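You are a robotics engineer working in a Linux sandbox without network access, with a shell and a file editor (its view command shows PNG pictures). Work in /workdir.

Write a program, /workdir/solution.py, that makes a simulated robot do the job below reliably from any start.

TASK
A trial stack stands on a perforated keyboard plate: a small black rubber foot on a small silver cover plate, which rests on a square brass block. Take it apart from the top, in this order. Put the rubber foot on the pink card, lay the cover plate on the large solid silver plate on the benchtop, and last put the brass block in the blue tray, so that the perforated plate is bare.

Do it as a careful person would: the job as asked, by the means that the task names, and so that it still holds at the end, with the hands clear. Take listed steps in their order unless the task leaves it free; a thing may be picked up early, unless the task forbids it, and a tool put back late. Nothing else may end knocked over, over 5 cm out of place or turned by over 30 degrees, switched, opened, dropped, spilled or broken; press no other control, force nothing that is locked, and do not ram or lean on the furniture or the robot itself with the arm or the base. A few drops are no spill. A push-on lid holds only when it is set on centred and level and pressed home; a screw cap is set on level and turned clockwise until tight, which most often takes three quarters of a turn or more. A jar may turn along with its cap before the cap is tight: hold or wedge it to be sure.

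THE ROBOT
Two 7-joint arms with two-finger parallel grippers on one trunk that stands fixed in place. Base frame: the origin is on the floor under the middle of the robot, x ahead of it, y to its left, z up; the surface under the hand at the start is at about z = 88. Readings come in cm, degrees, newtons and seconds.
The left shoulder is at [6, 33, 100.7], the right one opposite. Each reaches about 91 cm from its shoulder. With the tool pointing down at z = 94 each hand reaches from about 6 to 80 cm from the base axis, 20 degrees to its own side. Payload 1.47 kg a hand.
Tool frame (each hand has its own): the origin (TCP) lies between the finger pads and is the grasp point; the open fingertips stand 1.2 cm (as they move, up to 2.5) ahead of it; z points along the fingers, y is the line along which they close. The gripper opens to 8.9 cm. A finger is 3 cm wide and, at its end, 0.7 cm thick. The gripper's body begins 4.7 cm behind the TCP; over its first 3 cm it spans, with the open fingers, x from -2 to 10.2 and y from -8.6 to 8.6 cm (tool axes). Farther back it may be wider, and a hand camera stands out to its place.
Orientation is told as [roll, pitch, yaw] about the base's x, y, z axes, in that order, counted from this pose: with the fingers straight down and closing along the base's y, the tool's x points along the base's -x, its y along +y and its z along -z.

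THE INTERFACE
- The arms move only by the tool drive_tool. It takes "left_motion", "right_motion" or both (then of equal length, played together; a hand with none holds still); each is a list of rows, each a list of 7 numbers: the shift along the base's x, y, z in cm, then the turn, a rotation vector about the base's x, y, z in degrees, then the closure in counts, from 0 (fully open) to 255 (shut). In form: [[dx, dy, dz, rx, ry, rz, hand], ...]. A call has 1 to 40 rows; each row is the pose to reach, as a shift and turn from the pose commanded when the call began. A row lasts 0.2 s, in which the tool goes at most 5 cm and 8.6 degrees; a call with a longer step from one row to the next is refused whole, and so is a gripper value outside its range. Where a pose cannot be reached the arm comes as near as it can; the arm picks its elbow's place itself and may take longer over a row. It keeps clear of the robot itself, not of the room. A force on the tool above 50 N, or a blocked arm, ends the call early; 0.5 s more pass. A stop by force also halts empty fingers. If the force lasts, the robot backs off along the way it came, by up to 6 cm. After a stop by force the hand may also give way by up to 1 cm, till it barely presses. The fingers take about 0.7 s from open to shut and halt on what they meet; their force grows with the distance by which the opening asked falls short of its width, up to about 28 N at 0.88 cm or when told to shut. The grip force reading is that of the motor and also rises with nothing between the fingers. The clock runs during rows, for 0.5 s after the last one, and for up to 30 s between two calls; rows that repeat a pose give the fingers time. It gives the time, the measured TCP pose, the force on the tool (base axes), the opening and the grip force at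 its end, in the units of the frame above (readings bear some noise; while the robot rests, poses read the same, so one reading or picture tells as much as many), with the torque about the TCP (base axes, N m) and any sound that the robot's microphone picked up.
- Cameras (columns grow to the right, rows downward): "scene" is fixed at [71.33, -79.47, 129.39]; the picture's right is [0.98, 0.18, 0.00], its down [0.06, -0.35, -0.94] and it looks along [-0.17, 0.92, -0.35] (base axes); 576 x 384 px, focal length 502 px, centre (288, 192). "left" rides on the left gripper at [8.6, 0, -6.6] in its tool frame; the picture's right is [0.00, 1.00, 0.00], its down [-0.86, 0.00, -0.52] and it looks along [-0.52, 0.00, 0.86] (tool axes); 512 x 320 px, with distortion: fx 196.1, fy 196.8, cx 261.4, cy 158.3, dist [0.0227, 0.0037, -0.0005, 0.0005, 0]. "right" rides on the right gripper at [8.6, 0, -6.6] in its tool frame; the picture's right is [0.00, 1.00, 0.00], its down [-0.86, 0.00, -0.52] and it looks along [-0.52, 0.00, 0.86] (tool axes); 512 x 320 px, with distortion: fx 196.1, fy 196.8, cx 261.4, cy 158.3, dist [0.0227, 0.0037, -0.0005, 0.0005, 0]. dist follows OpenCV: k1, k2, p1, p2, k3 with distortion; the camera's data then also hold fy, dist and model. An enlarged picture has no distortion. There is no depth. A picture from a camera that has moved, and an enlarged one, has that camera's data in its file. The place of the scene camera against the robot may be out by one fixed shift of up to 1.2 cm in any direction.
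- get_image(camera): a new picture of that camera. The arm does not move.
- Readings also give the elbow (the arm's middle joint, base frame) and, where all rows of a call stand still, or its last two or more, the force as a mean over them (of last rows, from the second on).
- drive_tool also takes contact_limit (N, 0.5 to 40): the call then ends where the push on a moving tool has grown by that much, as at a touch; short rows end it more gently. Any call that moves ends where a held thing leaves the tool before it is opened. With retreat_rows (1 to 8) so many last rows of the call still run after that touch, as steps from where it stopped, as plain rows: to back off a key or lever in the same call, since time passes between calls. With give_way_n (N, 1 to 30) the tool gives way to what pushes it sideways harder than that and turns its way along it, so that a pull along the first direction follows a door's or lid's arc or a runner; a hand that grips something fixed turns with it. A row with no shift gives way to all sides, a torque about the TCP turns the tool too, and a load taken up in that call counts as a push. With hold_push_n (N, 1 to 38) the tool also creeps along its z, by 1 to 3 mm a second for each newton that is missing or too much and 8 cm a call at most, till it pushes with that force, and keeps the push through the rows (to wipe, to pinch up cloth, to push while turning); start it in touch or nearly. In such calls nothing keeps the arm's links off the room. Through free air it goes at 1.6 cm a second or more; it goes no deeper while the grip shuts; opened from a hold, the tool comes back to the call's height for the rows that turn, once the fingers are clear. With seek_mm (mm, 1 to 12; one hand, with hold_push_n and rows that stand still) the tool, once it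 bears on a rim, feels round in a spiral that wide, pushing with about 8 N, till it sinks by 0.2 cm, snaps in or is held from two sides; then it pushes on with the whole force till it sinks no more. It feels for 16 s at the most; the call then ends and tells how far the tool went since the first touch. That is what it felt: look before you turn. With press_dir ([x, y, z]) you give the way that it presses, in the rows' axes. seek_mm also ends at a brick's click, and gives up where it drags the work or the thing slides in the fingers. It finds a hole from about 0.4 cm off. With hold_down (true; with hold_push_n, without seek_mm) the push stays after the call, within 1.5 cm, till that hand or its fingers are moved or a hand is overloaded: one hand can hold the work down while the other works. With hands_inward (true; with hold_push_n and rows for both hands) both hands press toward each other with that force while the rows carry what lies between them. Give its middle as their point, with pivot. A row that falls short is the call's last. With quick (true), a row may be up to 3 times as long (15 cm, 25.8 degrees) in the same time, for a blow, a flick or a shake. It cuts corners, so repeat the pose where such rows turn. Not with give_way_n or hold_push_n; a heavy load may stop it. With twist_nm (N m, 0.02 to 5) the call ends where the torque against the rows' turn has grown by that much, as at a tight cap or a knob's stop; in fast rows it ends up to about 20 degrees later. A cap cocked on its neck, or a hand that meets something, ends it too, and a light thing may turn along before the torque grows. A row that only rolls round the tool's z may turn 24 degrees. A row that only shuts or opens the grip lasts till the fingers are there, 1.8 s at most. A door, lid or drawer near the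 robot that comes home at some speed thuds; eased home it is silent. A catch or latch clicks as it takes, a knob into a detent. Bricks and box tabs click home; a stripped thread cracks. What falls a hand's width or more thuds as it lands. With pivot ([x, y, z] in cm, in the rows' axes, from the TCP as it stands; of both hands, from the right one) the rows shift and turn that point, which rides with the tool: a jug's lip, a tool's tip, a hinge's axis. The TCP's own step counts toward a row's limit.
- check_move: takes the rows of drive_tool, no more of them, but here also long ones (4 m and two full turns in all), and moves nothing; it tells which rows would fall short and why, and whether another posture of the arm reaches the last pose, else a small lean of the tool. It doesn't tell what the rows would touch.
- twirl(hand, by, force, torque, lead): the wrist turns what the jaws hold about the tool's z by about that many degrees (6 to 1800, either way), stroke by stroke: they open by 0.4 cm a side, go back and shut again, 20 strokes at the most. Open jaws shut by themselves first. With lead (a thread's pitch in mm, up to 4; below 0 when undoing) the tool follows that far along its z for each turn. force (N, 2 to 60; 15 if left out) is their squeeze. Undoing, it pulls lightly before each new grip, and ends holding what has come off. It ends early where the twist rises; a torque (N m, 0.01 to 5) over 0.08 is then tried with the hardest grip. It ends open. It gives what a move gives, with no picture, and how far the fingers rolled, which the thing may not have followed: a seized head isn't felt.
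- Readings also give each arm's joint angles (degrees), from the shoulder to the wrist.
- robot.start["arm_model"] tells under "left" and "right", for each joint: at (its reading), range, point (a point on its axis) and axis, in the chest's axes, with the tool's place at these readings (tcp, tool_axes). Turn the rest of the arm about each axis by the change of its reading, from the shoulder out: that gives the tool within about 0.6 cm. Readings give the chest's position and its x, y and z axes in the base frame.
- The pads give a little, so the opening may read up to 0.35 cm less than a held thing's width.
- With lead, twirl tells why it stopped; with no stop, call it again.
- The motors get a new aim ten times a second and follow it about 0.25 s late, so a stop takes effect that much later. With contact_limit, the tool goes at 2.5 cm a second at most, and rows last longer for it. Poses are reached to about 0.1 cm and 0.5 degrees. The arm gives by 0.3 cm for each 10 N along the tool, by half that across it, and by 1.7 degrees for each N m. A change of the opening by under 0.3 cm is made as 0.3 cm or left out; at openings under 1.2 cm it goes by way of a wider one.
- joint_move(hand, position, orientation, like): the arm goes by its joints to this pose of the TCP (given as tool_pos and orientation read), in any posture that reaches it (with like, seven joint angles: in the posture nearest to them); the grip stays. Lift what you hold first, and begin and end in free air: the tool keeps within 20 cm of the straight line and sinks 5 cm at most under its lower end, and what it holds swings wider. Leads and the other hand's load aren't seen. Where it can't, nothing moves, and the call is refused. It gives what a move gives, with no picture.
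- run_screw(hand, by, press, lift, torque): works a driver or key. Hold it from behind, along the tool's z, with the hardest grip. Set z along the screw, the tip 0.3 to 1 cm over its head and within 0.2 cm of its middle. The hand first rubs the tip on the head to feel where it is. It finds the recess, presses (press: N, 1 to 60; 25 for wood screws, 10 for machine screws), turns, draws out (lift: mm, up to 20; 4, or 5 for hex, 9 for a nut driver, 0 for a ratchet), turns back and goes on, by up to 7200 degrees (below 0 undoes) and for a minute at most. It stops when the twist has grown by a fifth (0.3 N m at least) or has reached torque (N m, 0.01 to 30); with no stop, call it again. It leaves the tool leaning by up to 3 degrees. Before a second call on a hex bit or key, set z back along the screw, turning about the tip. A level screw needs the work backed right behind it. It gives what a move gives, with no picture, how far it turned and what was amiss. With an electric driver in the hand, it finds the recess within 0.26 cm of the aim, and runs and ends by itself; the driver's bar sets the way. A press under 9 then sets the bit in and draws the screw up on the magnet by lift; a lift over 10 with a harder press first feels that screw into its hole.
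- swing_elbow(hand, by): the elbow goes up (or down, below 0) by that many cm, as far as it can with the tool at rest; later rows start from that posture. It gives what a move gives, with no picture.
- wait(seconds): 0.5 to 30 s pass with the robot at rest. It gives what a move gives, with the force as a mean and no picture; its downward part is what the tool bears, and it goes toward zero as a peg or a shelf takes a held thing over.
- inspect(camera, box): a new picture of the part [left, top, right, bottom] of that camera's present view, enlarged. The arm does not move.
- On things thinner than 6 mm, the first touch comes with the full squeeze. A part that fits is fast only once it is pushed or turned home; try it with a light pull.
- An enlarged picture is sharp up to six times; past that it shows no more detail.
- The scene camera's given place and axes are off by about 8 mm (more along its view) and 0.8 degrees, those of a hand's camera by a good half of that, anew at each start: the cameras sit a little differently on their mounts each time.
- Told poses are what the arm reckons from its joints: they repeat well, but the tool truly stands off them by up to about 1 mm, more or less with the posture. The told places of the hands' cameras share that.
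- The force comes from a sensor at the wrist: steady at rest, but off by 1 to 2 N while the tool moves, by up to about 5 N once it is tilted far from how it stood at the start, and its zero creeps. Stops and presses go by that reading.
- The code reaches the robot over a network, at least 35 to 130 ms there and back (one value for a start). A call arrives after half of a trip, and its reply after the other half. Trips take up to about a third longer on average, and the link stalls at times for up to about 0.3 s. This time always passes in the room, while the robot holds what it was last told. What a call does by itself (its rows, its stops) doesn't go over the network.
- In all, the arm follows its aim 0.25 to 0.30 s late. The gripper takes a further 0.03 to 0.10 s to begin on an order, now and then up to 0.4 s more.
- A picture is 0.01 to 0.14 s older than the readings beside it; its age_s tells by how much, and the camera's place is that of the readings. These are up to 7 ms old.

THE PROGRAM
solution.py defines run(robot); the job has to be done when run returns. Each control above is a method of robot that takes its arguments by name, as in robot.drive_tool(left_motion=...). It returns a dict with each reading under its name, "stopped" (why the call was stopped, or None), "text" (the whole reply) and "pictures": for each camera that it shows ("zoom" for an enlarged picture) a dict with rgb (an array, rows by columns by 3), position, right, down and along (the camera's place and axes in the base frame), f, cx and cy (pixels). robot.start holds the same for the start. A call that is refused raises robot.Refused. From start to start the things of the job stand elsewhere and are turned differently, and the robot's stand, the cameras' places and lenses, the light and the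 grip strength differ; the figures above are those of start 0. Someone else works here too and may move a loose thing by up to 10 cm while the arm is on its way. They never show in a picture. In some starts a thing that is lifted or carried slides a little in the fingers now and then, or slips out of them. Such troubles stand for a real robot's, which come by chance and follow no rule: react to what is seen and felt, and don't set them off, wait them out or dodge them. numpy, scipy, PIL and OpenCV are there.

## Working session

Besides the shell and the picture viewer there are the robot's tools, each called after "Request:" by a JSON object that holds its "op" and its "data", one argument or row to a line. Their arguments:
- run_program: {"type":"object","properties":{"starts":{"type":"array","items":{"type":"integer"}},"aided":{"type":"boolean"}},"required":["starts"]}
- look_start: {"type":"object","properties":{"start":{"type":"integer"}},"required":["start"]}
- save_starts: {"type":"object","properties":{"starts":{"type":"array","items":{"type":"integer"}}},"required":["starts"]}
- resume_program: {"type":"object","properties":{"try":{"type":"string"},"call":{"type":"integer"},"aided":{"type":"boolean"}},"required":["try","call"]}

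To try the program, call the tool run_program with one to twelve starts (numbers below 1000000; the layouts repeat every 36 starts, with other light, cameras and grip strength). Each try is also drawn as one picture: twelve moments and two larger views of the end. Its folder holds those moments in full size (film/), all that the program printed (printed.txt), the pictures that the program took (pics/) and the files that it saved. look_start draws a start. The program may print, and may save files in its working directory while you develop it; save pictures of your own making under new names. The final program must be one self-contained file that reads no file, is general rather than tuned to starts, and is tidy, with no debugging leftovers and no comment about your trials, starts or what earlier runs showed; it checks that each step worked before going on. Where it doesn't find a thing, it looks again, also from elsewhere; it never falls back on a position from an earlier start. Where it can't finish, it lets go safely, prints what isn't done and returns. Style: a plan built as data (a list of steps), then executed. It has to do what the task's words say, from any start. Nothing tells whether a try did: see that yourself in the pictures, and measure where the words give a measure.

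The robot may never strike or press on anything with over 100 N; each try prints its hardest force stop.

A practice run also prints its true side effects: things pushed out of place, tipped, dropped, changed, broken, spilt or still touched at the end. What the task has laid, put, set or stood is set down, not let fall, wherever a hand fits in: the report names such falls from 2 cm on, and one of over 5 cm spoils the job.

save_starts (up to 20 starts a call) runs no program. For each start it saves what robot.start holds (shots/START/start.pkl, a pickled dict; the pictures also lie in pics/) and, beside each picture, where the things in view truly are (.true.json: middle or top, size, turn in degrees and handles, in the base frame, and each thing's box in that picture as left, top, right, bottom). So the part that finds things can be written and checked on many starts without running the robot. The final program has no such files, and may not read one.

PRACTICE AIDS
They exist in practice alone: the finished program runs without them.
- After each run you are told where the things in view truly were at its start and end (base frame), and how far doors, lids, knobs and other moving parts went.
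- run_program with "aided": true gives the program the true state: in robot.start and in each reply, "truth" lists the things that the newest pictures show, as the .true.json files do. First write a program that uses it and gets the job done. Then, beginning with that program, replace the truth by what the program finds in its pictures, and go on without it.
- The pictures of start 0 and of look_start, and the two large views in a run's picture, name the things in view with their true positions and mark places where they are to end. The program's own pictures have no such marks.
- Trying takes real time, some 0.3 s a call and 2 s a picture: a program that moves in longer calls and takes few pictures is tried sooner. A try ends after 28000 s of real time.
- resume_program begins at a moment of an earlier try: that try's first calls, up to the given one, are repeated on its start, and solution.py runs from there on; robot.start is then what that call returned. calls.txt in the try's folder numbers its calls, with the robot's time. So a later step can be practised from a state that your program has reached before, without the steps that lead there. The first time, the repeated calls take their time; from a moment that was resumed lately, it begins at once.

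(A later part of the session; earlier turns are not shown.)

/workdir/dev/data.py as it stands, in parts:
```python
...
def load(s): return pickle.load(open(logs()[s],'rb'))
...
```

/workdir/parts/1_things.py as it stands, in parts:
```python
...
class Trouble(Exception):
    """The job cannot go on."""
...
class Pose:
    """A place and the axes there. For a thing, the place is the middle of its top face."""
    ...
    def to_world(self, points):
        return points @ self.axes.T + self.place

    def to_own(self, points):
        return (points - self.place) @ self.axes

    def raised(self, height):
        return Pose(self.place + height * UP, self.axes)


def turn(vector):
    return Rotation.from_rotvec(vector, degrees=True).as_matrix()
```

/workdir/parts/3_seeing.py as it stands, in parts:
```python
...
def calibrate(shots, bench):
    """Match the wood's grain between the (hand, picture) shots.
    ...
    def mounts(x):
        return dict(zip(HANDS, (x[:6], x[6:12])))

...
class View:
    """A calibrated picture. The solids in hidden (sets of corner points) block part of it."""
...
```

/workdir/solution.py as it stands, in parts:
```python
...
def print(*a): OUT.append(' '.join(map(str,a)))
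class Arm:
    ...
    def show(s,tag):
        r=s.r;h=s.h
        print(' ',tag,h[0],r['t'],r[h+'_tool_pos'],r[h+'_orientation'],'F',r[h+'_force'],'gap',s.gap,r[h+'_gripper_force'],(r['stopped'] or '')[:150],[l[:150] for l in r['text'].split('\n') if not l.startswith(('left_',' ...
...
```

```bash
cd /workdir && cat > parts/2_plan.py <<'E'
# ---------------------------------------------------------------- the plan

@dataclass(frozen=True)
class Grip:
    """A way to hold a thing, in the thing's own axes."""
    spots: tuple        # points of the top face that may come between the pads, best first
    headings: tuple     # directions that the flat of the fingers may take
    width: float        # of the thing between the pads
    gaps: tuple         # the range of finger gaps that shows a good hold
    openings: tuple     # to come down with, best first
    depth: float        # of the fingertips under the top face
    penalty: float = 0.0


@dataclass(frozen=True)
class Step:
    thing: Shape
    goal: Shape
    grips: tuple


PLAN = [
    Step(FOOT, CARD, (Grip(((0, 0),), tuple(range(0, 360, 15)), 1.95, (0.5, 2.4), (3.0, 2.5), 0.9),)),
    Step(COVER, PLATE, (Grip(((0, -0.8),), (90, 270), 7.36, (6.8, 7.9), (8.88,), 0.75),
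                        Grip(((0.3, -6.26),), (0, 180), 1.0, (0.6, 1.5), (2.2,), 0.75, penalty=25))),
    Step(BLOCK, TRAY, (Grip(((0, 0), (1.2, 0), (-1.2, 0), (0, 1.2), (0, -1.2)), (0, 90, 180, 270),
                            4.0, (3.5, 4.7), (5.8, 4.8), 1.25),)),
]
ATTEMPTS = 7


E
cat > parts/4_arm.py <<'E'
# ---------------------------------------------------------------- the arms

FULL_OPENING = 8.88
CAMERA_IN_TOOL = np.array([8.6, 0.0, -6.6])
CAMERA_SLANT = 31
FINGERS_DOWN = np.diag([1.0, -1.0, -1.0])
TOLD_ZERO = np.diag([-1.0, 1.0, -1.0])


def tool_axes(heading, lean, roll=0.0):
    """Fingers down with the camera toward heading; they lean toward the camera's side and roll across it."""
    return Rotation.from_euler("ZYX", [heading, -lean, roll], degrees=True).as_matrix() @ FINGERS_DOWN


def tool_angles(axes):
    return Rotation.from_matrix(axes @ FINGERS_DOWN).as_euler("ZYX", degrees=True) * [1, -1, 1]


def between(start, end, count):
    """Evenly spaced tool poses after start and up to end. The wrist never turns by way of the back."""
    places = np.linspace(start.place, end.place, count + 1)[1:]
    angles = np.linspace(tool_angles(start.axes), tool_angles(end.axes), count + 1)[1:]
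    return [Pose(place, tool_axes(*angle)) for place, angle in zip(places, angles)]


def fingertip_lead(gap):
    """How far the fingertips stand ahead of the TCP: they swing on a linkage."""
    return np.sqrt(5.5 ** 2 - (gap / 2 - 0.89) ** 2) - 2.95


def finger_corners(gap, side):
    """The corners of one finger with its linkage, in tool axes."""
    tip = fingertip_lead(gap) + 0.1
    return np.array([[x, side * (gap / 2 + out), z] for x in (-1.7, 1.7)
                     for out, z in ((-0.1, tip), (1.0, tip), (1.8, -2.0), (2.6, -4.7), (-0.4, -4.7))])


class Arm:
    def __init__(self, robot, hand):
        self.robot, self.hand, self.reading = robot, hand, robot.start
        self.side = 1 if hand == "left" else -1
        self.model = robot.start["arm_model"][hand]
        self.chest = np.array(robot.start["chest position"], float)
        self.shoulder = self.chest + [6, 33 * self.side, 0]
        self.opening = FULL_OPENING

    @property
    def pose(self):
        told = Rotation.from_euler("xyz", self.reading[self.hand + "_orientation"], degrees=True)
        return Pose(np.array(self.reading[self.hand + "_tool_pos"], float), told.as_matrix() @ TOLD_ZERO)

    @property
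    def gap(self):
        return self.reading[self.hand + "_finger_gap"]

    def bearing(self, place):
        away = place - self.shoulder
        return np.degrees(np.arctan2(away[..., 1], away[..., 0]))

    def reaches(self, pose):
        """Whether the wrist stays within the arm's span, off the trunk and inside its roll range."""
        along = pose.axes[:, 2]
        wrist = pose.place - 24.7 * along - self.shoulder
        ahead = wrist @ along
        span = np.hypot(ahead, np.linalg.norm(wrist - ahead[..., None] * along, axis=-1) - 7.6)
        twist = np.degrees(np.arctan2(pose.axes[1, 0], pose.axes[0, 0])) - self.bearing(pose.place)
        return (span < 63.6) & (wrist[..., 0] > 11) & (np.abs(twist) < 140)

    def forward(self, joints):
        """The tool's pose at these joint angles."""
        shift, axes = np.zeros(3), np.eye(3)
        for at, point, axis, angle in zip(self.model["at"], self.model["point"], self.model["axis"], joints):
            swing = turn(np.array(axis) / np.linalg.norm(axis) * (angle - at))
            shift, axes = axes @ (point - swing @ point) + shift, axes @ swing
        return Pose(axes @ self.model["tcp"] + shift + self.chest, axes @ np.array(self.model["tool_axes"]).T)

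    def unfold(self):
        """Change to the posture with the elbow up and the camera on the far side of the hand."""
        goal = Pose(np.array([36.0, 46 * self.side, 116]), tool_axes(15 * self.side, 10))

        def mismatch(joints):
            pose = self.forward(joints)
            off = Rotation.from_matrix(pose.axes @ goal.axes.T).as_rotvec()
            return np.r_[pose.place - goal.place, 30 * off, 0.01 * joints[2]]

        self.reading = self.robot.joint_move(
            hand=self.hand, position=goal.place.tolist(),
            orientation=Rotation.from_matrix(goal.axes @ TOLD_ZERO).as_euler("xyz", degrees=True).tolist(),
            like=least_squares(mismatch, [0, 10, 0, 100, 0, 60, 0]).x.tolist())
        if np.linalg.norm(self.pose.place - goal.place) > 3:
            raise Trouble(f"the {self.hand} arm did not reach its working posture")

    def drive(self, rows, **options):
        closure = round(255 * (1 - self.opening / FULL_OPENING))
        rows = [[*map(float, row), closure] for row in rows]
        self.reading = self.robot.drive_tool(**{self.hand + "_motion": rows + rows[-1:]}, **options)
        return not self.reading["stopped"]

    def move(self, goal, pace=4.5, **options):
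        """Go to a pose at pace cm a row. False where the move was stopped on the way."""
        swing = np.linalg.norm(tool_angles(goal.axes) - tool_angles(self.pose.axes))
        path = between(self.pose, goal, 1 + int(max(np.linalg.norm(goal.place - self.pose.place) / pace, swing / 5.5)))
        for first in range(0, len(path), 30):
            start = self.pose
            rows = [np.r_[p.place - start.place, Rotation.from_matrix(p.axes @ start.axes.T).as_rotvec(degrees=True)]
                    for p in path[first:first + 30]]
            if not self.drive(rows, **options):
                return False
        return True

    def lower(self, goal):
        """Go gently to a pose, or only until the hand or its load touches something."""
        return self.move(goal, pace=0.22, contact_limit=2)

    def rise(self, height):
        return self.move(self.pose.raised(height), pace=1.0)

    def set_opening(self, opening):
        self.opening = opening
        self.drive([np.zeros(6)])

    def park(self):
        self.opening = FULL_OPENING
        self.move(Pose(np.array([34.0, 50 * self.side, 114]), tool_axes(25 * self.side, 10)))

    def picture(self):
        return self.robot.get_image(camera=self.hand)["pictures"][self.hand]

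    def viewpoint(self, target, distance, heading, lean, aside=0.0, above=0.0):
        """The tool pose that shows a target so many degrees above the middle of the picture."""
        axes = tool_axes(heading, lean)
        ray = tool_axes(heading, lean - CAMERA_SLANT + above)[:, 2]
        return Pose(target - distance * ray + aside * axes[:, 1] - axes @ CAMERA_IN_TOOL, axes)

    def stereo_poses(self, target, distance):
        """Two poses side by side that show a target from as nearly above as the arm can."""
        for lean in (33, 40, 26, 47, 19, 54, 12, 61, 5):
            poses = [self.viewpoint(target, distance, 0.6 * self.bearing(target), lean, aside * distance, above=8)
                     for aside in (-0.27, 0.27)]
            if all(self.reaches(pose) for pose in poses):
                return sorted(poses, key=lambda pose: np.linalg.norm(pose.place - self.pose.place))
        return []


E
cat > parts/5_grasp.py <<'E'
# ---------------------------------------------------------------- choosing grasps

HOVER = 4.0
FLOOR = 0.3


@dataclass
class Grasp:
    arm: Arm
    grip: Grip
    opening: float
    hold: Pose          # of the closed tool, in the thing's own axes

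    def tool_at(self, thing):
        return Pose(thing.to_world(self.hold.place), thing.axes @ self.hold.axes)


def surface_heights(points, poses, bench):
    """The height of the known things, or of the bench, under each point."""
    heights = np.full(points.shape[:-1], bench)
    for shape, pose in poses.items():
        own = pose.to_own(points * [1, 1, 0] + pose.place[2] * UP) * [1, 1, 0]
        depth, top = shape.depth(own), pose.to_world(own)[..., 2]
        if shape.wall:
            top = np.where(depth > shape.wall + 0.2, bench + FLOOR, top)
        heights = np.maximum(heights, np.where(depth > -0.2, top, bench))
    return heights


def resting_height(step, goal):
    """Of the thing's top face once it lies on or in its goal."""
    return goal.place[2] - (step.goal.thickness - FLOOR if step.goal.wall else 0) + step.thing.thickness


def carrying_height(shape, thing, bench):
    """Of the thing's top face: clear of its support and of a tray's rim, yet low."""
    return max(thing.place[2] + 1.8, bench + 3.3 + shape.thickness)


def is_placed(step, thing, goal):
    inside = step.goal.depth(goal.to_own(thing.to_world(step.thing.points))).min() > step.goal.wall - 0.35
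    level = thing.axes[2, 2] > np.cos(np.radians(6))
    return inside and level and abs(thing.place[2] - resting_height(step, goal)) < 0.8


def holding_pose(grip, spot, heading, lean, roll, thickness):
    """The closed tool in the thing's axes, with the patch where the pads bear centred on spot."""
    axes, slant = tool_axes(heading, lean, roll), np.radians(max(lean, 0.1))
    sunk = max(min(grip.depth, thickness + 0.3) - thickness / 2, 0.3)
    patch = min(sunk / np.tan(slant), 3 / np.cos(slant) - sunk * np.tan(slant)) - sunk * np.tan(slant)
    corner = np.r_[spot, 0] - patch / 2 * tool_axes(heading, 0)[:, 0]
    hold = Pose(corner - axes @ [-1.5, 0, fingertip_lead(grip.width)], axes)
    return hold.raised(-grip.depth - abs(axes[2, 1]) * grip.width / 2)


def finger_room(grasp, thing, thickness, others, bench):
    """How much higher than planned the fingers must stay, and how unevenly the two are supported."""
    grip = grasp.grip
    tip, half = fingertip_lead(grip.width), grasp.opening / 2
    section = [(grip.width / 2 + 0.1, tip), (half, tip), (half + 0.7, tip), (half + 1.1, tip - 1.5)]
    fingers = np.array([[(x, side * y, z) for x in np.linspace(-1.5, 1.5, 7) for y, z in section] for side in (-1, 1)])
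    points = grasp.tool_at(thing).to_world(fingers)
    heights = surface_heights(points, others, bench)
    supports = np.maximum(heights, thing.place[2] - thickness - 0.5).mean(1)
    return max(0.0, (heights - points[..., 2]).max()), abs(supports[0] - supports[1])


def release_options(step, thing, goal):
    """Level poses of the thing wholly on or in its goal, as (axes, places, costs) for each turn."""
    line = np.arange(-9, 9.1, 0.75) if step.goal is PLATE else np.zeros(1)
    offsets = np.array([(x, y, 0) for x in line for y in line])
    places = goal.to_world(offsets) * [1, 1, 0] + resting_height(step, goal) * UP
    yaw = np.degrees(np.arctan2(thing.axes[1, 0], thing.axes[0, 0]))
    options = []
    for swing in range(-120, 121, 10):
        axes = turn((yaw + swing) * UP)
        margins = step.goal.depth(goal.to_own(places[:, None] + step.thing.points @ axes.T)).min(1)
        costs = 0.02 * abs(swing) + 0.5 * np.linalg.norm(offsets, axis=1) + 4 * np.maximum(0, 1.8 - margins)
        options.append((axes, places[margins > 0.5], costs[margins > 0.5]))
    return options


def choose_release(grasp, carried, options):
    """The cost and the thing's pose of the best release that the arm can carry it to, or None."""
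    arm, choices = grasp.arm, []
    for axes, places, costs in options:
        tools = grasp.tool_at(Pose(places, axes))
        usable = arm.reaches(tools) & arm.reaches(tools.raised(HOVER))
        if usable.any():
            best = np.where(usable, costs, np.inf).argmin()
            choices.append((costs[best], Pose(places[best], axes)))
    for cost, release in sorted(choices, key=lambda choice: choice[0]):
        over = release.raised(carried.place[2] - release.place[2])
        if all(arm.reaches(pose) for pose in between(grasp.tool_at(carried), grasp.tool_at(over), 4)):
            return cost, release
    return None


def choose_grasp(step, arms, busy, poses, bench, failed):
    """The cheapest grasp that clears the things around and can be carried to the goal, or None."""
    shape, thing = step.thing, poses[step.thing]
    others = {other: pose for other, pose in poses.items() if other is not shape}
    carried = thing.raised(carrying_height(shape, thing, bench) - thing.place[2])
    options, rated = release_options(step, thing, poses[step.goal]), []
    for grip in step.grips:
        for spot, heading, lean, roll in itertools.product(grip.spots, grip.headings, range(0, 43, 3), range(-9, 10, 3)):
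            hold = holding_pose(grip, spot, heading, lean, roll, shape.thickness)
            effort = grip.penalty + 0.2 * lean + 0.3 * max(0, lean - 18) + abs(roll) * (0.3 + 0.15 * grip.width)
            effort += 3 * np.linalg.norm(np.subtract(spot, grip.spots[0]))
            for arm, opening in itertools.product(arms, grip.openings):
                crossing = max(0, -arm.side * poses[step.goal].place[1] - 5) + max(0, -arm.side * thing.place[1] - 5)
                cost = effort + 4 * (opening != grip.openings[0]) + 0.15 * crossing + 0.5 * (arm is not busy)
                rated.append((cost, Grasp(arm, grip, opening, hold)))
    best, least = None, np.inf
    for cost, grasp in sorted(rated, key=lambda item: item[0]):
        if cost >= least:
            break
        tool = grasp.tool_at(thing)
        if not (grasp.arm.reaches(tool) and grasp.arm.reaches(tool.raised(HOVER))):
            continue
        lift, uneven = finger_room(grasp, thing, shape.thickness, others, bench)
        cost += 15 * lift + 8 * uneven + 0.01 * abs(tool_angles(tool.axes)[0] - grasp.arm.bearing(tool.place))
        cost += 8 * sum(abs(axis @ tool.axes[:, 1]) > 0.9 for axis in failed)
        release = choose_release(grasp, carried, options) if cost < least else None
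        if release and cost + release[0] < least:
            best, least = grasp, cost + release[0]
    return best


E
cat > parts/6_job.py <<'E'
# ---------------------------------------------------------------- doing the job

class Job:
    def __init__(self, robot):
        self.arms = [Arm(robot, hand) for hand in HANDS]
        self.busy = None
        self.bench = 88.0
        self.mounts, self.wood = {}, {}
        self.poses = {}         # things as last measured
        self.last_seen = {}     # where to look first

    def use(self, arm):
        """Only one arm is over the bench at a time."""
        if self.busy not in (None, arm):
            self.busy.park()
        self.busy = arm

    def view(self, arm, load=()):
        hidden = [arm.pose.to_world(finger_corners(arm.gap, side)) for side in (-1, 1)]
        return View(arm.picture(), self.mounts[arm.hand], self.wood[arm.hand], hidden + list(load))

    def prepare(self):
        """Calibrate the hand cameras, and get a first idea of the bench from the same pictures."""
        shots = []
        for arm in self.arms:
            arm.unfold()
        for arm in self.arms:
            self.use(arm)
            spot = np.array([52, 20 * arm.side, self.bench])
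            poses = [arm.viewpoint(spot, 26, *angles) for angles in ((70, 10), (0, -5), (-70, 10), (0, 50))]
            for pose in poses + [arm.viewpoint(np.array([64, 8 * arm.side, self.bench]), 42, 0, CAMERA_SLANT)]:
                if not arm.move(pose):
                    raise Trouble(f"the {arm.hand} arm was stopped on its way over the bench")
                shots.append((arm.hand, arm.picture(), [arm.pose.to_world(finger_corners(arm.gap, s)) for s in (-1, 1)]))
        self.mounts, self.wood, self.bench = calibrate([shot[:2] for shot in shots], self.bench)
        views = [View(picture, self.mounts[hand], self.wood[hand], hidden) for hand, picture, hidden in shots]
        for shape, using in ((CARD, views), (TRAY, views), (PLATE, views), (COVER, views[4::5])):
            self.measure(shape, using, WORK_MIDDLE, WORK_REACH)
        if COVER in self.poses:
            self.last_seen[FOOT] = self.last_seen[BLOCK] = self.poses[COVER].place

    def measure(self, shape, views, centre, reach):
        pose = find(views, shape, self.bench, centre, reach)
        if pose is None:
            self.poses.pop(shape, None)
            return False
        self.poses[shape], self.last_seen[shape] = pose, pose.place
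        return True

    def look(self, target, distance):
        """Two views of a place, by the arm in use if it can get there."""
        for arm in sorted(self.arms, key=lambda arm: -arm.side * target[1] - 40 * (arm is self.busy)):
            poses = arm.stereo_poses(target, distance)
            if poses:
                self.use(arm)
                arm.opening = FULL_OPENING
                return [self.view(arm) for pose in poses if arm.move(pose)]
        return []

    def places_to_try(self, shape):
        """Where it was last seen, then whatever resembles it from higher up, near by and all over."""
        areas = [([np.r_[spot, self.bench] for spot in SURVEY_SPOTS], WORK_MIDDLE, WORK_REACH)]
        if shape in self.last_seen:
            last = self.last_seen[shape]
            yield last
            areas.insert(0, ([last], last, 25))
        for spots, centre, reach in areas:
            views = [view for spot in spots for view in self.look(spot, 34)]
            for _, pose in candidates(views, shape, self.bench, centre, reach):
                yield pose.place

    def locate(self, shape):
        """Measure a thing from close by, and with it the things that it touches or nearly does."""
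        for place in self.places_to_try(shape):
            for _ in range(2):
                views = self.look(place, 19 + 0.5 * shape.radius)
                if not views or not self.measure(shape, views, place, 14):
                    break
                found = self.poses[shape].place
                if np.linalg.norm(found[:2] - place[:2]) < 5:
                    for other, pose in list(self.poses.items()):
                        if other is not shape and other.depth(pose.to_own(found)) > -3.9:
                            self.measure(other, views, pose.place, 12)
                    return
                place = found
        if shape not in self.poses:
            raise Trouble(f"the {shape.name} was not found")

    def is_done(self, step):
        self.poses.pop(step.thing, None)
        self.locate(step.thing)
        if step.goal not in self.poses:
            self.locate(step.goal)
        return is_placed(step, self.poses[step.thing], self.poses[step.goal])

    def pick(self, shape, grasp):
        """Come down over a thing and close on it. Gives its pose, or None with the hand open and clear."""
        arm, grip, thing = grasp.arm, grasp.grip, self.poses[shape]
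        self.use(arm)
        arm.opening = grasp.opening
        if not arm.move(grasp.tool_at(thing).raised(HOVER), pace=3):
            return None
        now = find([self.view(arm)], shape, self.bench, thing.place, 12, tops=(thing.place[2] - self.bench,))
        if now is not None:
            shift = (now.place - thing.place) * [1, 1, 0]
            if np.linalg.norm(shift) > 0.8:
                self.last_seen[shape] = now.place
                return None
            thing = Pose(thing.place + shift, thing.axes)

        others = {other: pose for other, pose in self.poses.items() if other is not shape}
        lift = finger_room(grasp, thing, shape.thickness, others, self.bench)[0]
        tool = grasp.tool_at(thing)
        swing = (fingertip_lead(grip.width) - fingertip_lead(grasp.opening)) * tool.axes[:, 2]
        probe = Pose(tool.place + swing, tool.axes)
        arm.move(probe.raised(HOVER - 1))
        arm.lower(probe.raised(max(0, lift - 0.35 if shape.thickness < 0.5 else lift - 0.05)))
        short = arm.pose.place[2] - probe.place[2]
        if short < grip.depth - 0.1:
            arm.move(Pose(arm.pose.place - swing, tool.axes), pace=0.3)
            arm.set_opening(0)
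            if grip.gaps[0] < arm.gap < grip.gaps[1]:
                grasp.hold = Pose(thing.to_own(arm.pose.place), thing.axes.T @ arm.pose.axes)
                return thing
            arm.set_opening(grasp.opening)
        arm.rise(HOVER)
        return None

    def goal_moved(self, step, grasp, carried):
        """Look at the goal past the carried thing, swinging the wrist round where it doesn't show."""
        arm, before, views = grasp.arm, self.poses[step.goal], []
        outline = np.array([(*point, z) for point in step.thing.outline for z in (0.2, -step.thing.thickness - 0.2)])
        for swing in (0, 50, -50):
            thing = Pose(carried.place, turn(swing * UP) @ carried.axes)
            if swing and not (arm.reaches(grasp.tool_at(thing)) and arm.move(grasp.tool_at(thing))):
                continue
            views.append(self.view(arm, [thing.to_world(outline * [1.1, 1.1, 1])]))
            if self.measure(step.goal, views, before.place, 13):
                after = self.poses[step.goal]
                drift = step.goal.depth(before.to_own(after.to_world(step.goal.points)))
                return swing != 0 or np.abs(drift).max() > 0.8
        return False

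    def deliver(self, step, grasp, thing):
        """Carry the held thing low to its goal and set it down by touch; leave the hand open and clear."""
        arm, grip = grasp.arm, grasp.grip

        def carry(pose, pace):
            return arm.move(grasp.tool_at(pose), pace) and grip.gaps[0] < arm.gap

        height = carrying_height(step.thing, thing, self.bench)
        carried = thing.raised(height - thing.place[2])
        going = carry(carried, 0.7)
        for _ in range(3):
            choice = going and choose_release(grasp, carried, release_options(step, carried, self.poses[step.goal]))
            if not choice:
                break
            carried = choice[1].raised(height - choice[1].place[2])
            going = carry(carried, 2.0) and self.goal_moved(step, grasp, carried)
        del self.poses[step.thing]
        self.last_seen[step.thing] = arm.pose.to_world(grasp.hold.to_own(np.zeros(3))) * [1, 1, 0] + (self.bench + 1) * UP
        if arm.gap > grip.gaps[0]:
            arm.lower(arm.pose.raised(self.bench + step.thing.thickness - 0.6 - height))
            arm.set_opening(min(arm.gap + 1.3, FULL_OPENING))
        arm.rise(HOVER)

    def do(self, step):
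        failed = []
        for _ in range(ATTEMPTS):
            if self.is_done(step):
                return
            grasp = choose_grasp(step, self.arms, self.busy, self.poses, self.bench, failed)
            if grasp is None:
                raise Trouble(f"no arm can take the {step.thing.name} to the {step.goal.name}")
            closing = grasp.tool_at(self.poses[step.thing]).axes[:, 1]
            thing = self.pick(step.thing, grasp)
            if thing is None:
                failed.append(closing)
            else:
                failed = []
                self.deliver(step, grasp, thing)
        if not self.is_done(step):
            raise Trouble(f"the {step.thing.name} did not get to the {step.goal.name}")

    def clear_away(self):
        """Set down whatever is still held, and take the hand away from the bench."""
        arm = self.busy
        if arm is None:
            return
        if arm.opening == 0 and arm.gap > 0.5:
            arm.lower(arm.pose.raised(self.bench + 1.5 - arm.pose.place[2]))
            arm.set_opening(min(arm.gap + 1.3, FULL_OPENING))
        arm.rise(max(0, self.bench + 12 - arm.pose.place[2]))
        arm.park()


WORK_MIDDLE, WORK_REACH = np.array([58.0, -5.0]), 48
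SURVEY_SPOTS = [(72, 12), (42, 12), (42, -24), (72, -18)]


def run(robot):
    job, left = Job(robot), list(PLAN)
    try:
        job.prepare()
        for step in PLAN:
            job.do(step)
            left.remove(step)
        for step in PLAN[:-1]:
            left = [step]
            job.do(step)
        print("Done: the stack is taken apart and each piece is in its place.")
    except (Trouble, robot.Refused) as reason:
        print(f"Stopped: {reason}.")
        for step in left:
            print(f"Not done: {step.thing.name} to the {step.goal.name}.")
    try:
        job.clear_away()
    except robot.Refused as reason:
        print(f"The hand could not be taken clear: {reason}")
E
cat > dev/hooks.py <<'E'


# ======== development only
import pickle as _pk, time as _tm
_OUT, _LOG = [], []
DEV = {}
def _say(*a): _OUT.append(' '.join(map(str, a)))
def _ps(p): return f"{p.place.round(2)} yaw {np.degrees(np.arctan2(p.axes[1,0],p.axes[0,0])):.1f} tilt {np.degrees(np.arccos(min(1,abs(p.axes[2,2])))):.1f}" if p is not None else None
_drive = Arm.drive
def _d(s, rows, **k):
    r = _drive(s, rows, **k); h = s.hand; x = s.reading
    _say('   ', h[0], x['t'], len(rows), x[h+'_tool_pos'], tool_angles(s.pose.axes).round(1), 'F', x[h+'_force'], 'gap', s.gap, x[h+'_gripper_force'], 'T' if k else '', (x['stopped'] or '')[:90])
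    return r
Arm.drive = _d
_move = Arm.move
def _m(s, goal, *a, **k):
    r = _move(s, goal, *a, **k)
    if r and np.linalg.norm(goal.place - s.pose.place) > .45: _say('   !!! SHORT', goal.place.round(2), s.reading['text'][-300:].replace('\n', '|'))
    return r
Arm.move = _m
_refine, _cand, _find = refine, candidates, find
def find(views, shape, bench, centre, reach, tops=None):
    global refine, candidates
    q = []; sc = []
    def refine(*a):
        r = _refine(*a); q.append(round(float(r[1]), 2)); return r
    def candidates(*a):
        r = _cand(*a); sc.extend(round(float(x[0]), 2) for x in r); return r
    r = _find(views, shape, bench, centre, reach, tops)
    refine, candidates = _refine, _cand
    _say('  FIND', shape.name, len(views), _ps(r), sc, q)
    _LOG.append(dict(shape=shape.name, views=[(v.picture, v.args) for v in views], bench=bench, centre=centre, reach=reach, tops=tops, pose=r and (r.place, r.axes)))
    return r
_vi = View.__init__
def _v(s, picture, *a): _vi(s, picture, *a); s.args = a
View.__init__ = _v
_cg = choose_grasp
def choose_grasp(step, *a):
    t = _tm.time(); g = _cg(step, *a)
    _say(' GRASP', step.thing.name, g and (g.arm.hand, g.grip.width, g.opening, g.hold.place.round(2), tool_angles(g.tool_at(a[2][step.thing]).axes).round(1)), round(_tm.time() - t, 1))
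    return g
_ip = is_placed
def is_placed(step, *a):
    r = _ip(step, *a); _say(' PLACED?', step.thing.name, r); return r
_run = run
def run(robot):
    np.set_printoptions(suppress=True)
    try:
        if 'setup' in DEV: DEV['setup'](robot)
        _run(robot)
    finally:
        open('log.txt', 'w').write('\n'.join(_OUT) + '\n'); _pk.dump(_LOG, open('log.pkl', 'wb'))
        print('grasps', sum(l.startswith(' GRASP') for l in _OUT), 'short', sum('SHORT' in l for l in _OUT), 'lost', sum('left the' in l for l in _OUT), 'none', sum('FIND' in l and 'None' in l for l in _OUT))
E
cat > build.sh <<'E'
#!/bin/sh
cd /workdir; cat parts/[1-6]_*.py > clean.py
if [ "$1" = clean ]; then cp clean.py solution.py; else cat clean.py dev/hooks.py "$@" > solution.py; fi
python3 -m py_compile solution.py
E
chmod +x build.sh; ./build.sh
cat > dev/tp.py <<'E'
import sys,pickle,time;sys.path.insert(0,'/workdir')
from clean import *
np.set_printoptions(suppress=True,precision=1)
class R: start=pickle.load(open('/workdir/shots/3/start.pkl','rb'))
arms=[Arm(R,h) for h in HANDS]
def P(x,y,z,a=0): return Pose(np.array([x,y,z],float),turn(a*UP))
for bx,by,tx,ty in((61.5,9.2,34.6,-27.4),(61.5,14.2,30.5,13.1),(61.5,14.2,28.8,-21.2),(61.5,4.2,30.5,1),(66.5,19.2,41,-9.6),(66.5,4.2,43,-8),(71.5,9.2,55.6,-35.8),(71.5,-.8,51,-36.6),(71.5,14.2,52,-21),(71.5,4.2,41,-32.5),(76.5,14.2,49.8,-3.5),(76.5,4.2,58,-30)):
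    poses={FOOT:P(bx,by+.1,90.5),COVER:P(bx,by+.1,90.05),CARD:P(bx-18,by+3.8,88),PLATE:P(bx+9.2,by-17.8,88.3),TRAY:P(tx,ty,90,30)}
    print(bx,by,tx,ty);busy=arms[1]
    for st in PLAN:
        if st.thing is BLOCK: poses[BLOCK]=P(bx,by,89.85)
        t=time.time();g=choose_grasp(st,arms,busy,poses,88.,[]);th=poses[st.thing]
        if g is None: print('   none',st.thing.name);continue
        busy=g.arm;c,r=choose_release(g,th.raised(2),release_options(st,th,poses[st.goal]))
        print('   ',st.thing.name[:5],g.arm.hand,g.grip.width,g.opening,tool_angles(g.tool_at(th).axes),'->',tool_angles(g.tool_at(r).axes),poses[st.goal].to_own(r.place)[:2],round(c,1),f'{time.time()-t:.1f}s','look',[round(tool_angles(x[0].axes)[1]) if (x:=a.stereo_poses(r.place,21)) else None for a in arms])
        poses[st.thing]=r
E
python3 dev/tp.py
```

```text
61.5 9.2 34.6 -27.4
    rubbe left 1.95 3.0 [-90.  12.   0.] -> [-90.  12.   0.] [0. 0.] 0.0 0.3s look [33, 33]
    cover right 7.36 8.88 [90.  6.  0.] -> [90.  6.  0.] [0. 0.] 1.0 0.4s look [33, 33]
    brass right 4.0 5.8 [0. 6. 0.] -> [0. 6. 0.] [0. 0.] 0.0 0.1s look [26, 26]
61.5 14.2 30.5 13.1
    rubbe left 1.95 3.0 [-90.  12.   0.] -> [-90.  12.   0.] [0. 0.] 0.0 0.3s look [33, 33]
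    cover left 7.36 8.88 [-90.  15.   0.] -> [-30.  15.   0.] [0. 0.] 1.2 0.4s look [33, 33]
    brass left 4.0 5.8 [ 0. -0.  0.] -> [ 0. -0.  0.] [0. 0.] 0.0 0.1s look [12, 19]
61.5 14.2 28.8 -21.2
    rubbe left 1.95 3.0 [-90.  12.   0.] -> [-90.  12.   0.] [0. 0.] 0.0 0.3s look [33, 33]
    cover left 7.36 8.88 [-90.  15.   0.] -> [-30.  15.   0.] [0. 0.] 1.2 0.4s look [33, 33]
    brass left 4.0 5.8 [ 0. -0.  0.] -> [ 0. -0.  0.] [0. 0.] 0.0 0.1s look [12, 12]
61.5 4.2 30.5 1
    rubbe left 1.95 3.0 [-90.  12.   0.] -> [-90.  12.   0.] [0. 0.] 0.0 0.4s look [33, 33]
    cover right 7.36 8.88 [90. -0.  0.] -> [90. -0.  0.] [0. 0.] 1.0 0.4s look [33, 33]
    brass right 4.0 5.8 [ 0. -0.  0.] -> [ 0. -0.  0.] [0. 0.] 0.0 0.1s look [12, 12]
66.5 19.2 41 -9.6
    rubbe left 1.95 3.0 [-90.  12.   0.] -> [-90.  12.   0.] [0. 0.] 0.0 0.3s look [33, 33]
    cover left 7.36 8.88 [-90.  18.   0.] -> [-20.  18.   0.] [-0.8  0.8] 1.9 0.4s look [33, 33]
    brass left 4.0 5.8 [ 0. -0.  0.] -> [ 0. -0.  0.] [0. 0.] 0.0 0.1s look [33, 33]
66.5 4.2 43 -8
    rubbe left 1.95 3.0 [-90.  12.   0.] -> [-90.  12.   0.] [0. 0.] 0.0 0.3s look [33, 33]
    cover right 7.36 8.88 [90. 12.  0.] -> [30. 12.  0.] [0. 0.] 1.2 0.4s look [33, 33]
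    brass left 4.0 5.8 [ 0. -0.  0.] -> [ 0. -0.  0.] [0. 0.] 0.0 0.1s look [33, 33]
71.5 9.2 55.6 -35.8
    rubbe left 1.95 3.0 [-90.  12.   0.] -> [-90.  12.   0.] [0. 0.] 0.0 0.2s look [33, 33]
    cover left 7.36 8.88 [-90.  39.   0.] -> [-30.  39.   0.] [-2.2  0. ] 2.3 0.5s look [33, 33]
    brass right 4.0 5.8 [ 0. 27.  0.] -> [ 0. 27.  0.] [0. 0.] 0.0 0.1s look [40, 33]
71.5 -0.8 51 -36.6
    rubbe left 1.95 3.0 [-60.  15.   0.] -> [-60.  15.   0.] [0. 0.] 0.0 0.5s look [33, 33]
    cover right 7.36 8.88 [90. 18. -3.] -> [30. 18. -3.] [0. 0.] 1.2 0.4s look [47, 33]
    brass right 4.0 5.8 [ 0. 12.  0.] -> [ 0. 12.  0.] [0. 0.] 0.0 0.1s look [33, 33]
71.5 14.2 52 -21
    rubbe left 1.95 3.0 [-90.  12.   0.] -> [-90.  12.   0.] [0. 0.] 0.0 0.2s look [33, 33]
    cover left 7.36 8.88 [-90.  33.   0.] -> [-20.  33.  -0.] [-1.5  0.8] 2.2 0.5s look [33, 33]
    brass left 4.0 5.8 [0. 6. 0.] -> [-30.   6.   0.] [0. 0.] 0.6 0.1s look [33, 33]
71.5 4.2 41 -32.5
    rubbe left 1.95 3.0 [-75.  15.   0.] -> [-75.  15.   0.] [0. 0.] 0.0 0.3s look [33, 33]
    cover right 7.36 8.88 [90. 27. -3.] -> [30. 27. -3.] [0. 0.] 1.2 0.5s look [40, 33]
    brass right 4.0 5.8 [ 0. 18.  0.] -> [ 0. 18.  0.] [0. 0.] 0.0 0.1s look [33, 33]
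76.5 14.2 49.8 -3.5
    rubbe left 1.95 3.0 [-45.  15.   0.] -> [-45.  15.   0.] [0. 0.] 0.0 0.4s look [33, 33]
    cover left 7.36 8.88 [-90.  42.   3.] -> [-30.  42.   3.] [-3.   0.8] 4.9 0.5s look [33, 33]
    brass left 4.0 5.8 [ 0. 12.  0.] -> [ 0. 12.  0.] [0. 0.] 0.0 0.1s look [33, 33]
76.5 4.2 58 -30
    rubbe left 1.95 3.0 [-30.  18.   0.] -> [-30.  18.   0.] [0. 0.] 0.0 0.3s look [33, 33]
    cover right 7.36 8.88 [90. 39. -9.] -> [30. 39. -9.] [0. 0.] 1.2 0.4s look [47, 33]
    brass right 4.0 5.8 [ 0. 30.  0.] -> [ 0. 30.  0.] [0. 0.] 0.0 0.1s look [33, 33]
```

Request:
{"op": "run_program", "data": {
  "starts": [0,2,5,7]
}}

```text
start 0: the program ran to its end; ended at 188 s after 110 calls; force stops 0; side effects: none; picture: runs/008_start0/film.png
truly, at the start (base frame, cm): rubber foot middle [71.5, 9.4, 90.4], turned -90.0 degrees; index card middle [53.5, 13.0, 88.0], turned -90.0 degrees; arrow key cover plate middle [71.5, 9.3, 89.9], turned -90.0 degrees; short base plate middle [80.7, -8.6, 88.1], turned -91.0 degrees; brass case foot middle [71.5, 9.2, 89.0], turned -90.0 degrees; finished parts tray top [47.7, -11.4, 88.3], turned -143.0 degrees; finished parts tray middle [47.7, -11.4, 89.0], turned -143.0 degrees; red test key middle [65.0, -33.6, 91.5], slid to -0.0 (shut 0.0, open 0.4); yellow test key middle [65.0, -36.0, 91.5], slid to -0.0 (shut 0.0, open 0.4); divider strip middle [75.0, 24.3, 88.1], turned -91.0 degrees; key tester middle [68.0, -38.0, 89.4], turned -90.0 degrees; number-pad switch plate middle [80.0, 9.4, 88.1], turned -89.0 degrees
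truly, at the end (base frame, cm): rubber foot middle [53.6, 13.0, 88.4], turned -90.0 degrees; index card middle [53.5, 13.0, 88.0], turned -90.0 degrees; arrow key cover plate middle [78.5, -8.6, 88.4], turned -31.0 degrees; short base plate middle [80.7, -8.6, 88.1], turned -91.0 degrees; brass case foot middle [47.5, -11.6, 89.1], turned -91.0 degrees; finished parts tray top [47.7, -11.4, 88.3], turned -143.0 degrees; green test key middle [65.0, -38.4, 91.5], slid to -0.0 (shut 0.0, open 0.4); yellow test key middle [65.0, -36.0, 91.5], slid to -0.0 (shut 0.0, open 0.4); red test key middle [65.0, -33.6, 91.5], slid to -0.0 (shut 0.0, open 0.4); key tester middle [68.0, -38.0, 89.4], turned -90.0 degrees
truly, parts that move: red test key slides from 0 (shut) to 4 (open) mm: -0 at the start, -0 to -0 on the way, -0 at the end; yellow test key slides from 0 (shut) to 4 (open) mm: -0 at the start, -0 to -0 on the way, -0 at the end; blue test key slides from 0 (shut) to 4 (open) mm: -0 at the start, -0 to -0 on the way, -0 at the end; green test key slides from 0 (shut) to 4 (open) mm: -0 at the start, -0 to -0 on the way, -0 at the end; key tester switch turns from 9 (shut) to -9 (open) degrees: 9 at the start, 9 to 9 on the way, 9 at the end
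Done: the stack is taken apart and each piece is in its place.
grasps 3 short 0 lost 0 none 2

start 2: the program ran to its end; ended at 171 s after 94 calls; force stops 0; side effects: none; picture: runs/008_start2/film.png
truly, at the start (base frame, cm): rubber foot middle [76.5, 14.4, 90.4], turned -90.0 degrees; index card middle [58.5, 18.0, 88.0], turned -90.0 degrees; arrow key cover plate middle [76.5, 14.3, 89.9], turned -90.0 degrees; short base plate middle [85.7, -3.6, 88.1], turned -91.0 degrees; brass case foot middle [76.5, 14.2, 89.0], turned -90.0 degrees; finished parts tray top [49.8, -3.5, 88.3], turned -18.0 degrees; finished parts tray middle [49.8, -3.5, 89.0], turned -18.0 degrees; red test key middle [70.0, -28.6, 91.5], slid to -0.0 (shut 0.0, open 0.4)
truly, at the end (base frame, cm): rubber foot middle [58.6, 17.7, 88.4], turned -89.0 degrees; index card middle [58.5, 18.0, 88.0], turned -90.0 degrees; arrow key cover plate middle [82.6, -2.9, 88.4], turned -32.0 degrees; short base plate middle [85.7, -3.6, 88.1], turned -91.0 degrees; brass case foot middle [49.5, -3.6, 89.1], turned -91.0 degrees; finished parts tray top [49.8, -3.5, 88.3], turned -18.0 degrees
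truly, parts that move: red test key slides from 0 (shut) to 4 (open) mm: -0 at the start, -0 to -0 on the way, -0 at the end; blue test key slides from 0 (shut) to 4 (open) mm: -0 at the start, -0 to -0 on the way, -0 at the end; green test key slides from 0 (shut) to 4 (open) mm: -0 at the start, -0 to -0 on the way, -0 at the end; yellow test key slides from 0 (shut) to 4 (open) mm: -0 at the start, -0 to -0 on the way, -0 at the end; key tester switch turns from 9 (shut) to -9 (open) degrees: 9 at the start, 9 to 9 on the way, 9 at the end
Done: the stack is taken apart and each piece is in its place.
grasps 3 short 0 lost 0 none 0

start 5: the program ran to its end; ended at 190 s after 107 calls; force stops 0; side effects: none; picture: runs/008_start5/film.png
truly, at the start (base frame, cm): rubber foot middle [71.5, -0.6, 90.4], turned -90.0 degrees; index card middle [53.5, 3.0, 88.0], turned -90.0 degrees; arrow key cover plate middle [71.5, -0.7, 89.9], turned -90.0 degrees; short base plate middle [80.7, -18.6, 88.1], turned -91.0 degrees; brass case foot middle [71.5, -0.8, 89.0], turned -90.0 degrees; finished parts tray top [51.0, -36.6, 88.3], turned -14.0 degrees; finished parts tray middle [51.0, -36.6, 89.0], turned -14.0 degrees
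truly, at the end (base frame, cm): rubber foot middle [53.4, 2.9, 88.4], turned -60.0 degrees; index card middle [53.5, 3.0, 88.0], turned -90.0 degrees; arrow key cover plate middle [80.8, -18.4, 88.4], turned -146.0 degrees; short base plate middle [80.7, -18.6, 88.1], turned -91.0 degrees; brass case foot middle [51.0, -36.9, 89.1], turned -91.0 degrees; finished parts tray top [51.0, -36.6, 88.3], turned -14.0 degrees; finished parts tray middle [51.0, -36.6, 89.0], turned -14.0 degrees; blue test key middle [65.0, -50.8, 91.5], slid to -0.0 (shut 0.0, open 0.4); green test key middle [65.0, -48.4, 91.5], slid to -0.0 (shut 0.0, open 0.4); yellow test key middle [65.0, -46.0, 91.5], slid to -0.0 (shut 0.0, open 0.4); red test key middle [65.0, -43.6, 91.5], slid to -0.0 (shut 0.0, open 0.4); red-stem key switch middle [64.7, -61.5, 89.2], turned -66.0 degrees; key tester middle [68.0, -48.0, 89.4], turned -90.0 degrees; brown-stem key switch middle [64.7, -64.8, 89.2], turned -96.0 degrees; key tester switch middle [69.8, -52.4, 90.8], turned to 9.0 degrees (shut 9.0, open -9.0); blue-stem key switch middle [64.6, -69.0, 89.2], turned -71.0 degrees
truly, parts that move: yellow test key slides from 0 (shut) to 4 (open) mm: -0 at the start, -0 to -0 on the way, -0 at the end; green test key slides from 0 (shut) to 4 (open) mm: -0 at the start, -0 to -0 on the way, -0 at the end; red test key slides from 0 (shut) to 4 (open) mm: -0 at the start, -0 to -0 on the way, -0 at the end; blue test key slides from 0 (shut) to 4 (open) mm: -0 at the start, -0 to -0 on the way, -0 at the end; key tester switch turns from 9 (shut) to -9 (open) degrees: 9 at the start, 9 to 9 on the way, 9 at the end
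Done: the stack is taken apart and each piece is in its place.
grasps 4 short 0 lost 1 none 1

start 7: the program ran to its end; ended at 222 s after 121 calls; force stops 0; side effects: none; picture: runs/008_start7/film.png
truly, at the start (base frame, cm): rubber foot middle [66.5, 4.4, 90.4], turned -90.0 degrees; index card middle [48.5, 8.0, 88.0], turned -90.0 degrees; arrow key cover plate middle [66.5, 4.3, 89.9], turned -90.0 degrees; short base plate middle [75.7, -13.6, 88.1], turned -91.0 degrees; brass case foot middle [66.5, 4.2, 89.0], turned -90.0 degrees; finished parts tray top [43.2, -8.7, 88.3], turned 165.0 degrees; finished parts tray middle [43.2, -8.7, 89.0], turned 165.0 degrees; red test key middle [60.0, -38.6, 91.5], slid to -0.0 (shut 0.0, open 0.4); yellow test key middle [60.0, -41.0, 91.5], slid to -0.0 (shut 0.0, open 0.4); green test key middle [60.0, -43.4, 91.5], slid to -0.0 (shut 0.0, open 0.4)
truly, at the end (base frame, cm): rubber foot middle [48.6, 7.8, 88.4], turned -91.0 degrees; index card middle [48.5, 8.0, 88.0], turned -90.0 degrees; arrow key cover plate middle [75.8, -13.6, 88.4], turned -150.0 degrees; short base plate middle [75.7, -13.6, 88.1], turned -91.0 degrees; brass case foot middle [43.1, -8.7, 89.1], turned -91.0 degrees; finished parts tray top [43.2, -8.7, 88.3], turned 165.0 degrees; blue test key middle [60.0, -45.8, 91.5], slid to -0.0 (shut 0.0, open 0.4); green test key middle [60.0, -43.4, 91.5], slid to -0.0 (shut 0.0, open 0.4); yellow test key middle [60.0, -41.0, 91.5], slid to -0.0 (shut 0.0, open 0.4); red test key middle [60.0, -38.6, 91.5], slid to -0.0 (shut 0.0, open 0.4); red-stem key switch middle [59.7, -56.5, 89.2], turned -66.0 degrees; brown-stem key switch middle [59.7, -59.8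, 89.2], turned -96.0 degrees; blue-stem key switch middle [59.6, -64.0, 89.2], turned -71.0 degrees; key tester switch middle [64.8, -47.4, 90.8], turned to 9.0 degrees (shut 9.0, open -9.0); key tester middle [63.0, -43.0, 89.4], turned -90.0 degrees; switch tray middle [61.5, -60.0, 88.9], turned -88.0 degrees
truly, parts that move: red test key slides from 0 (shut) to 4 (open) mm: -0 at the start, -0 to -0 on the way, -0 at the end; yellow test key slides from 0 (shut) to 4 (open) mm: -0 at the start, -0 to -0 on the way, -0 at the end; green test key slides from 0 (shut) to 4 (open) mm: -0 at the start, -0 to -0 on the way, -0 at the end; blue test key slides from 0 (shut) to 4 (open) mm: -0 at the start, -0 to -0 on the way, -0 at the end; key tester switch turns from 9 (shut) to -9 (open) degrees: 9 at the start, 9 to 9 on the way, 9 at the end
Done: the stack is taken apart and each piece is in its place.
grasps 5 short 0 lost 2 none 1
```

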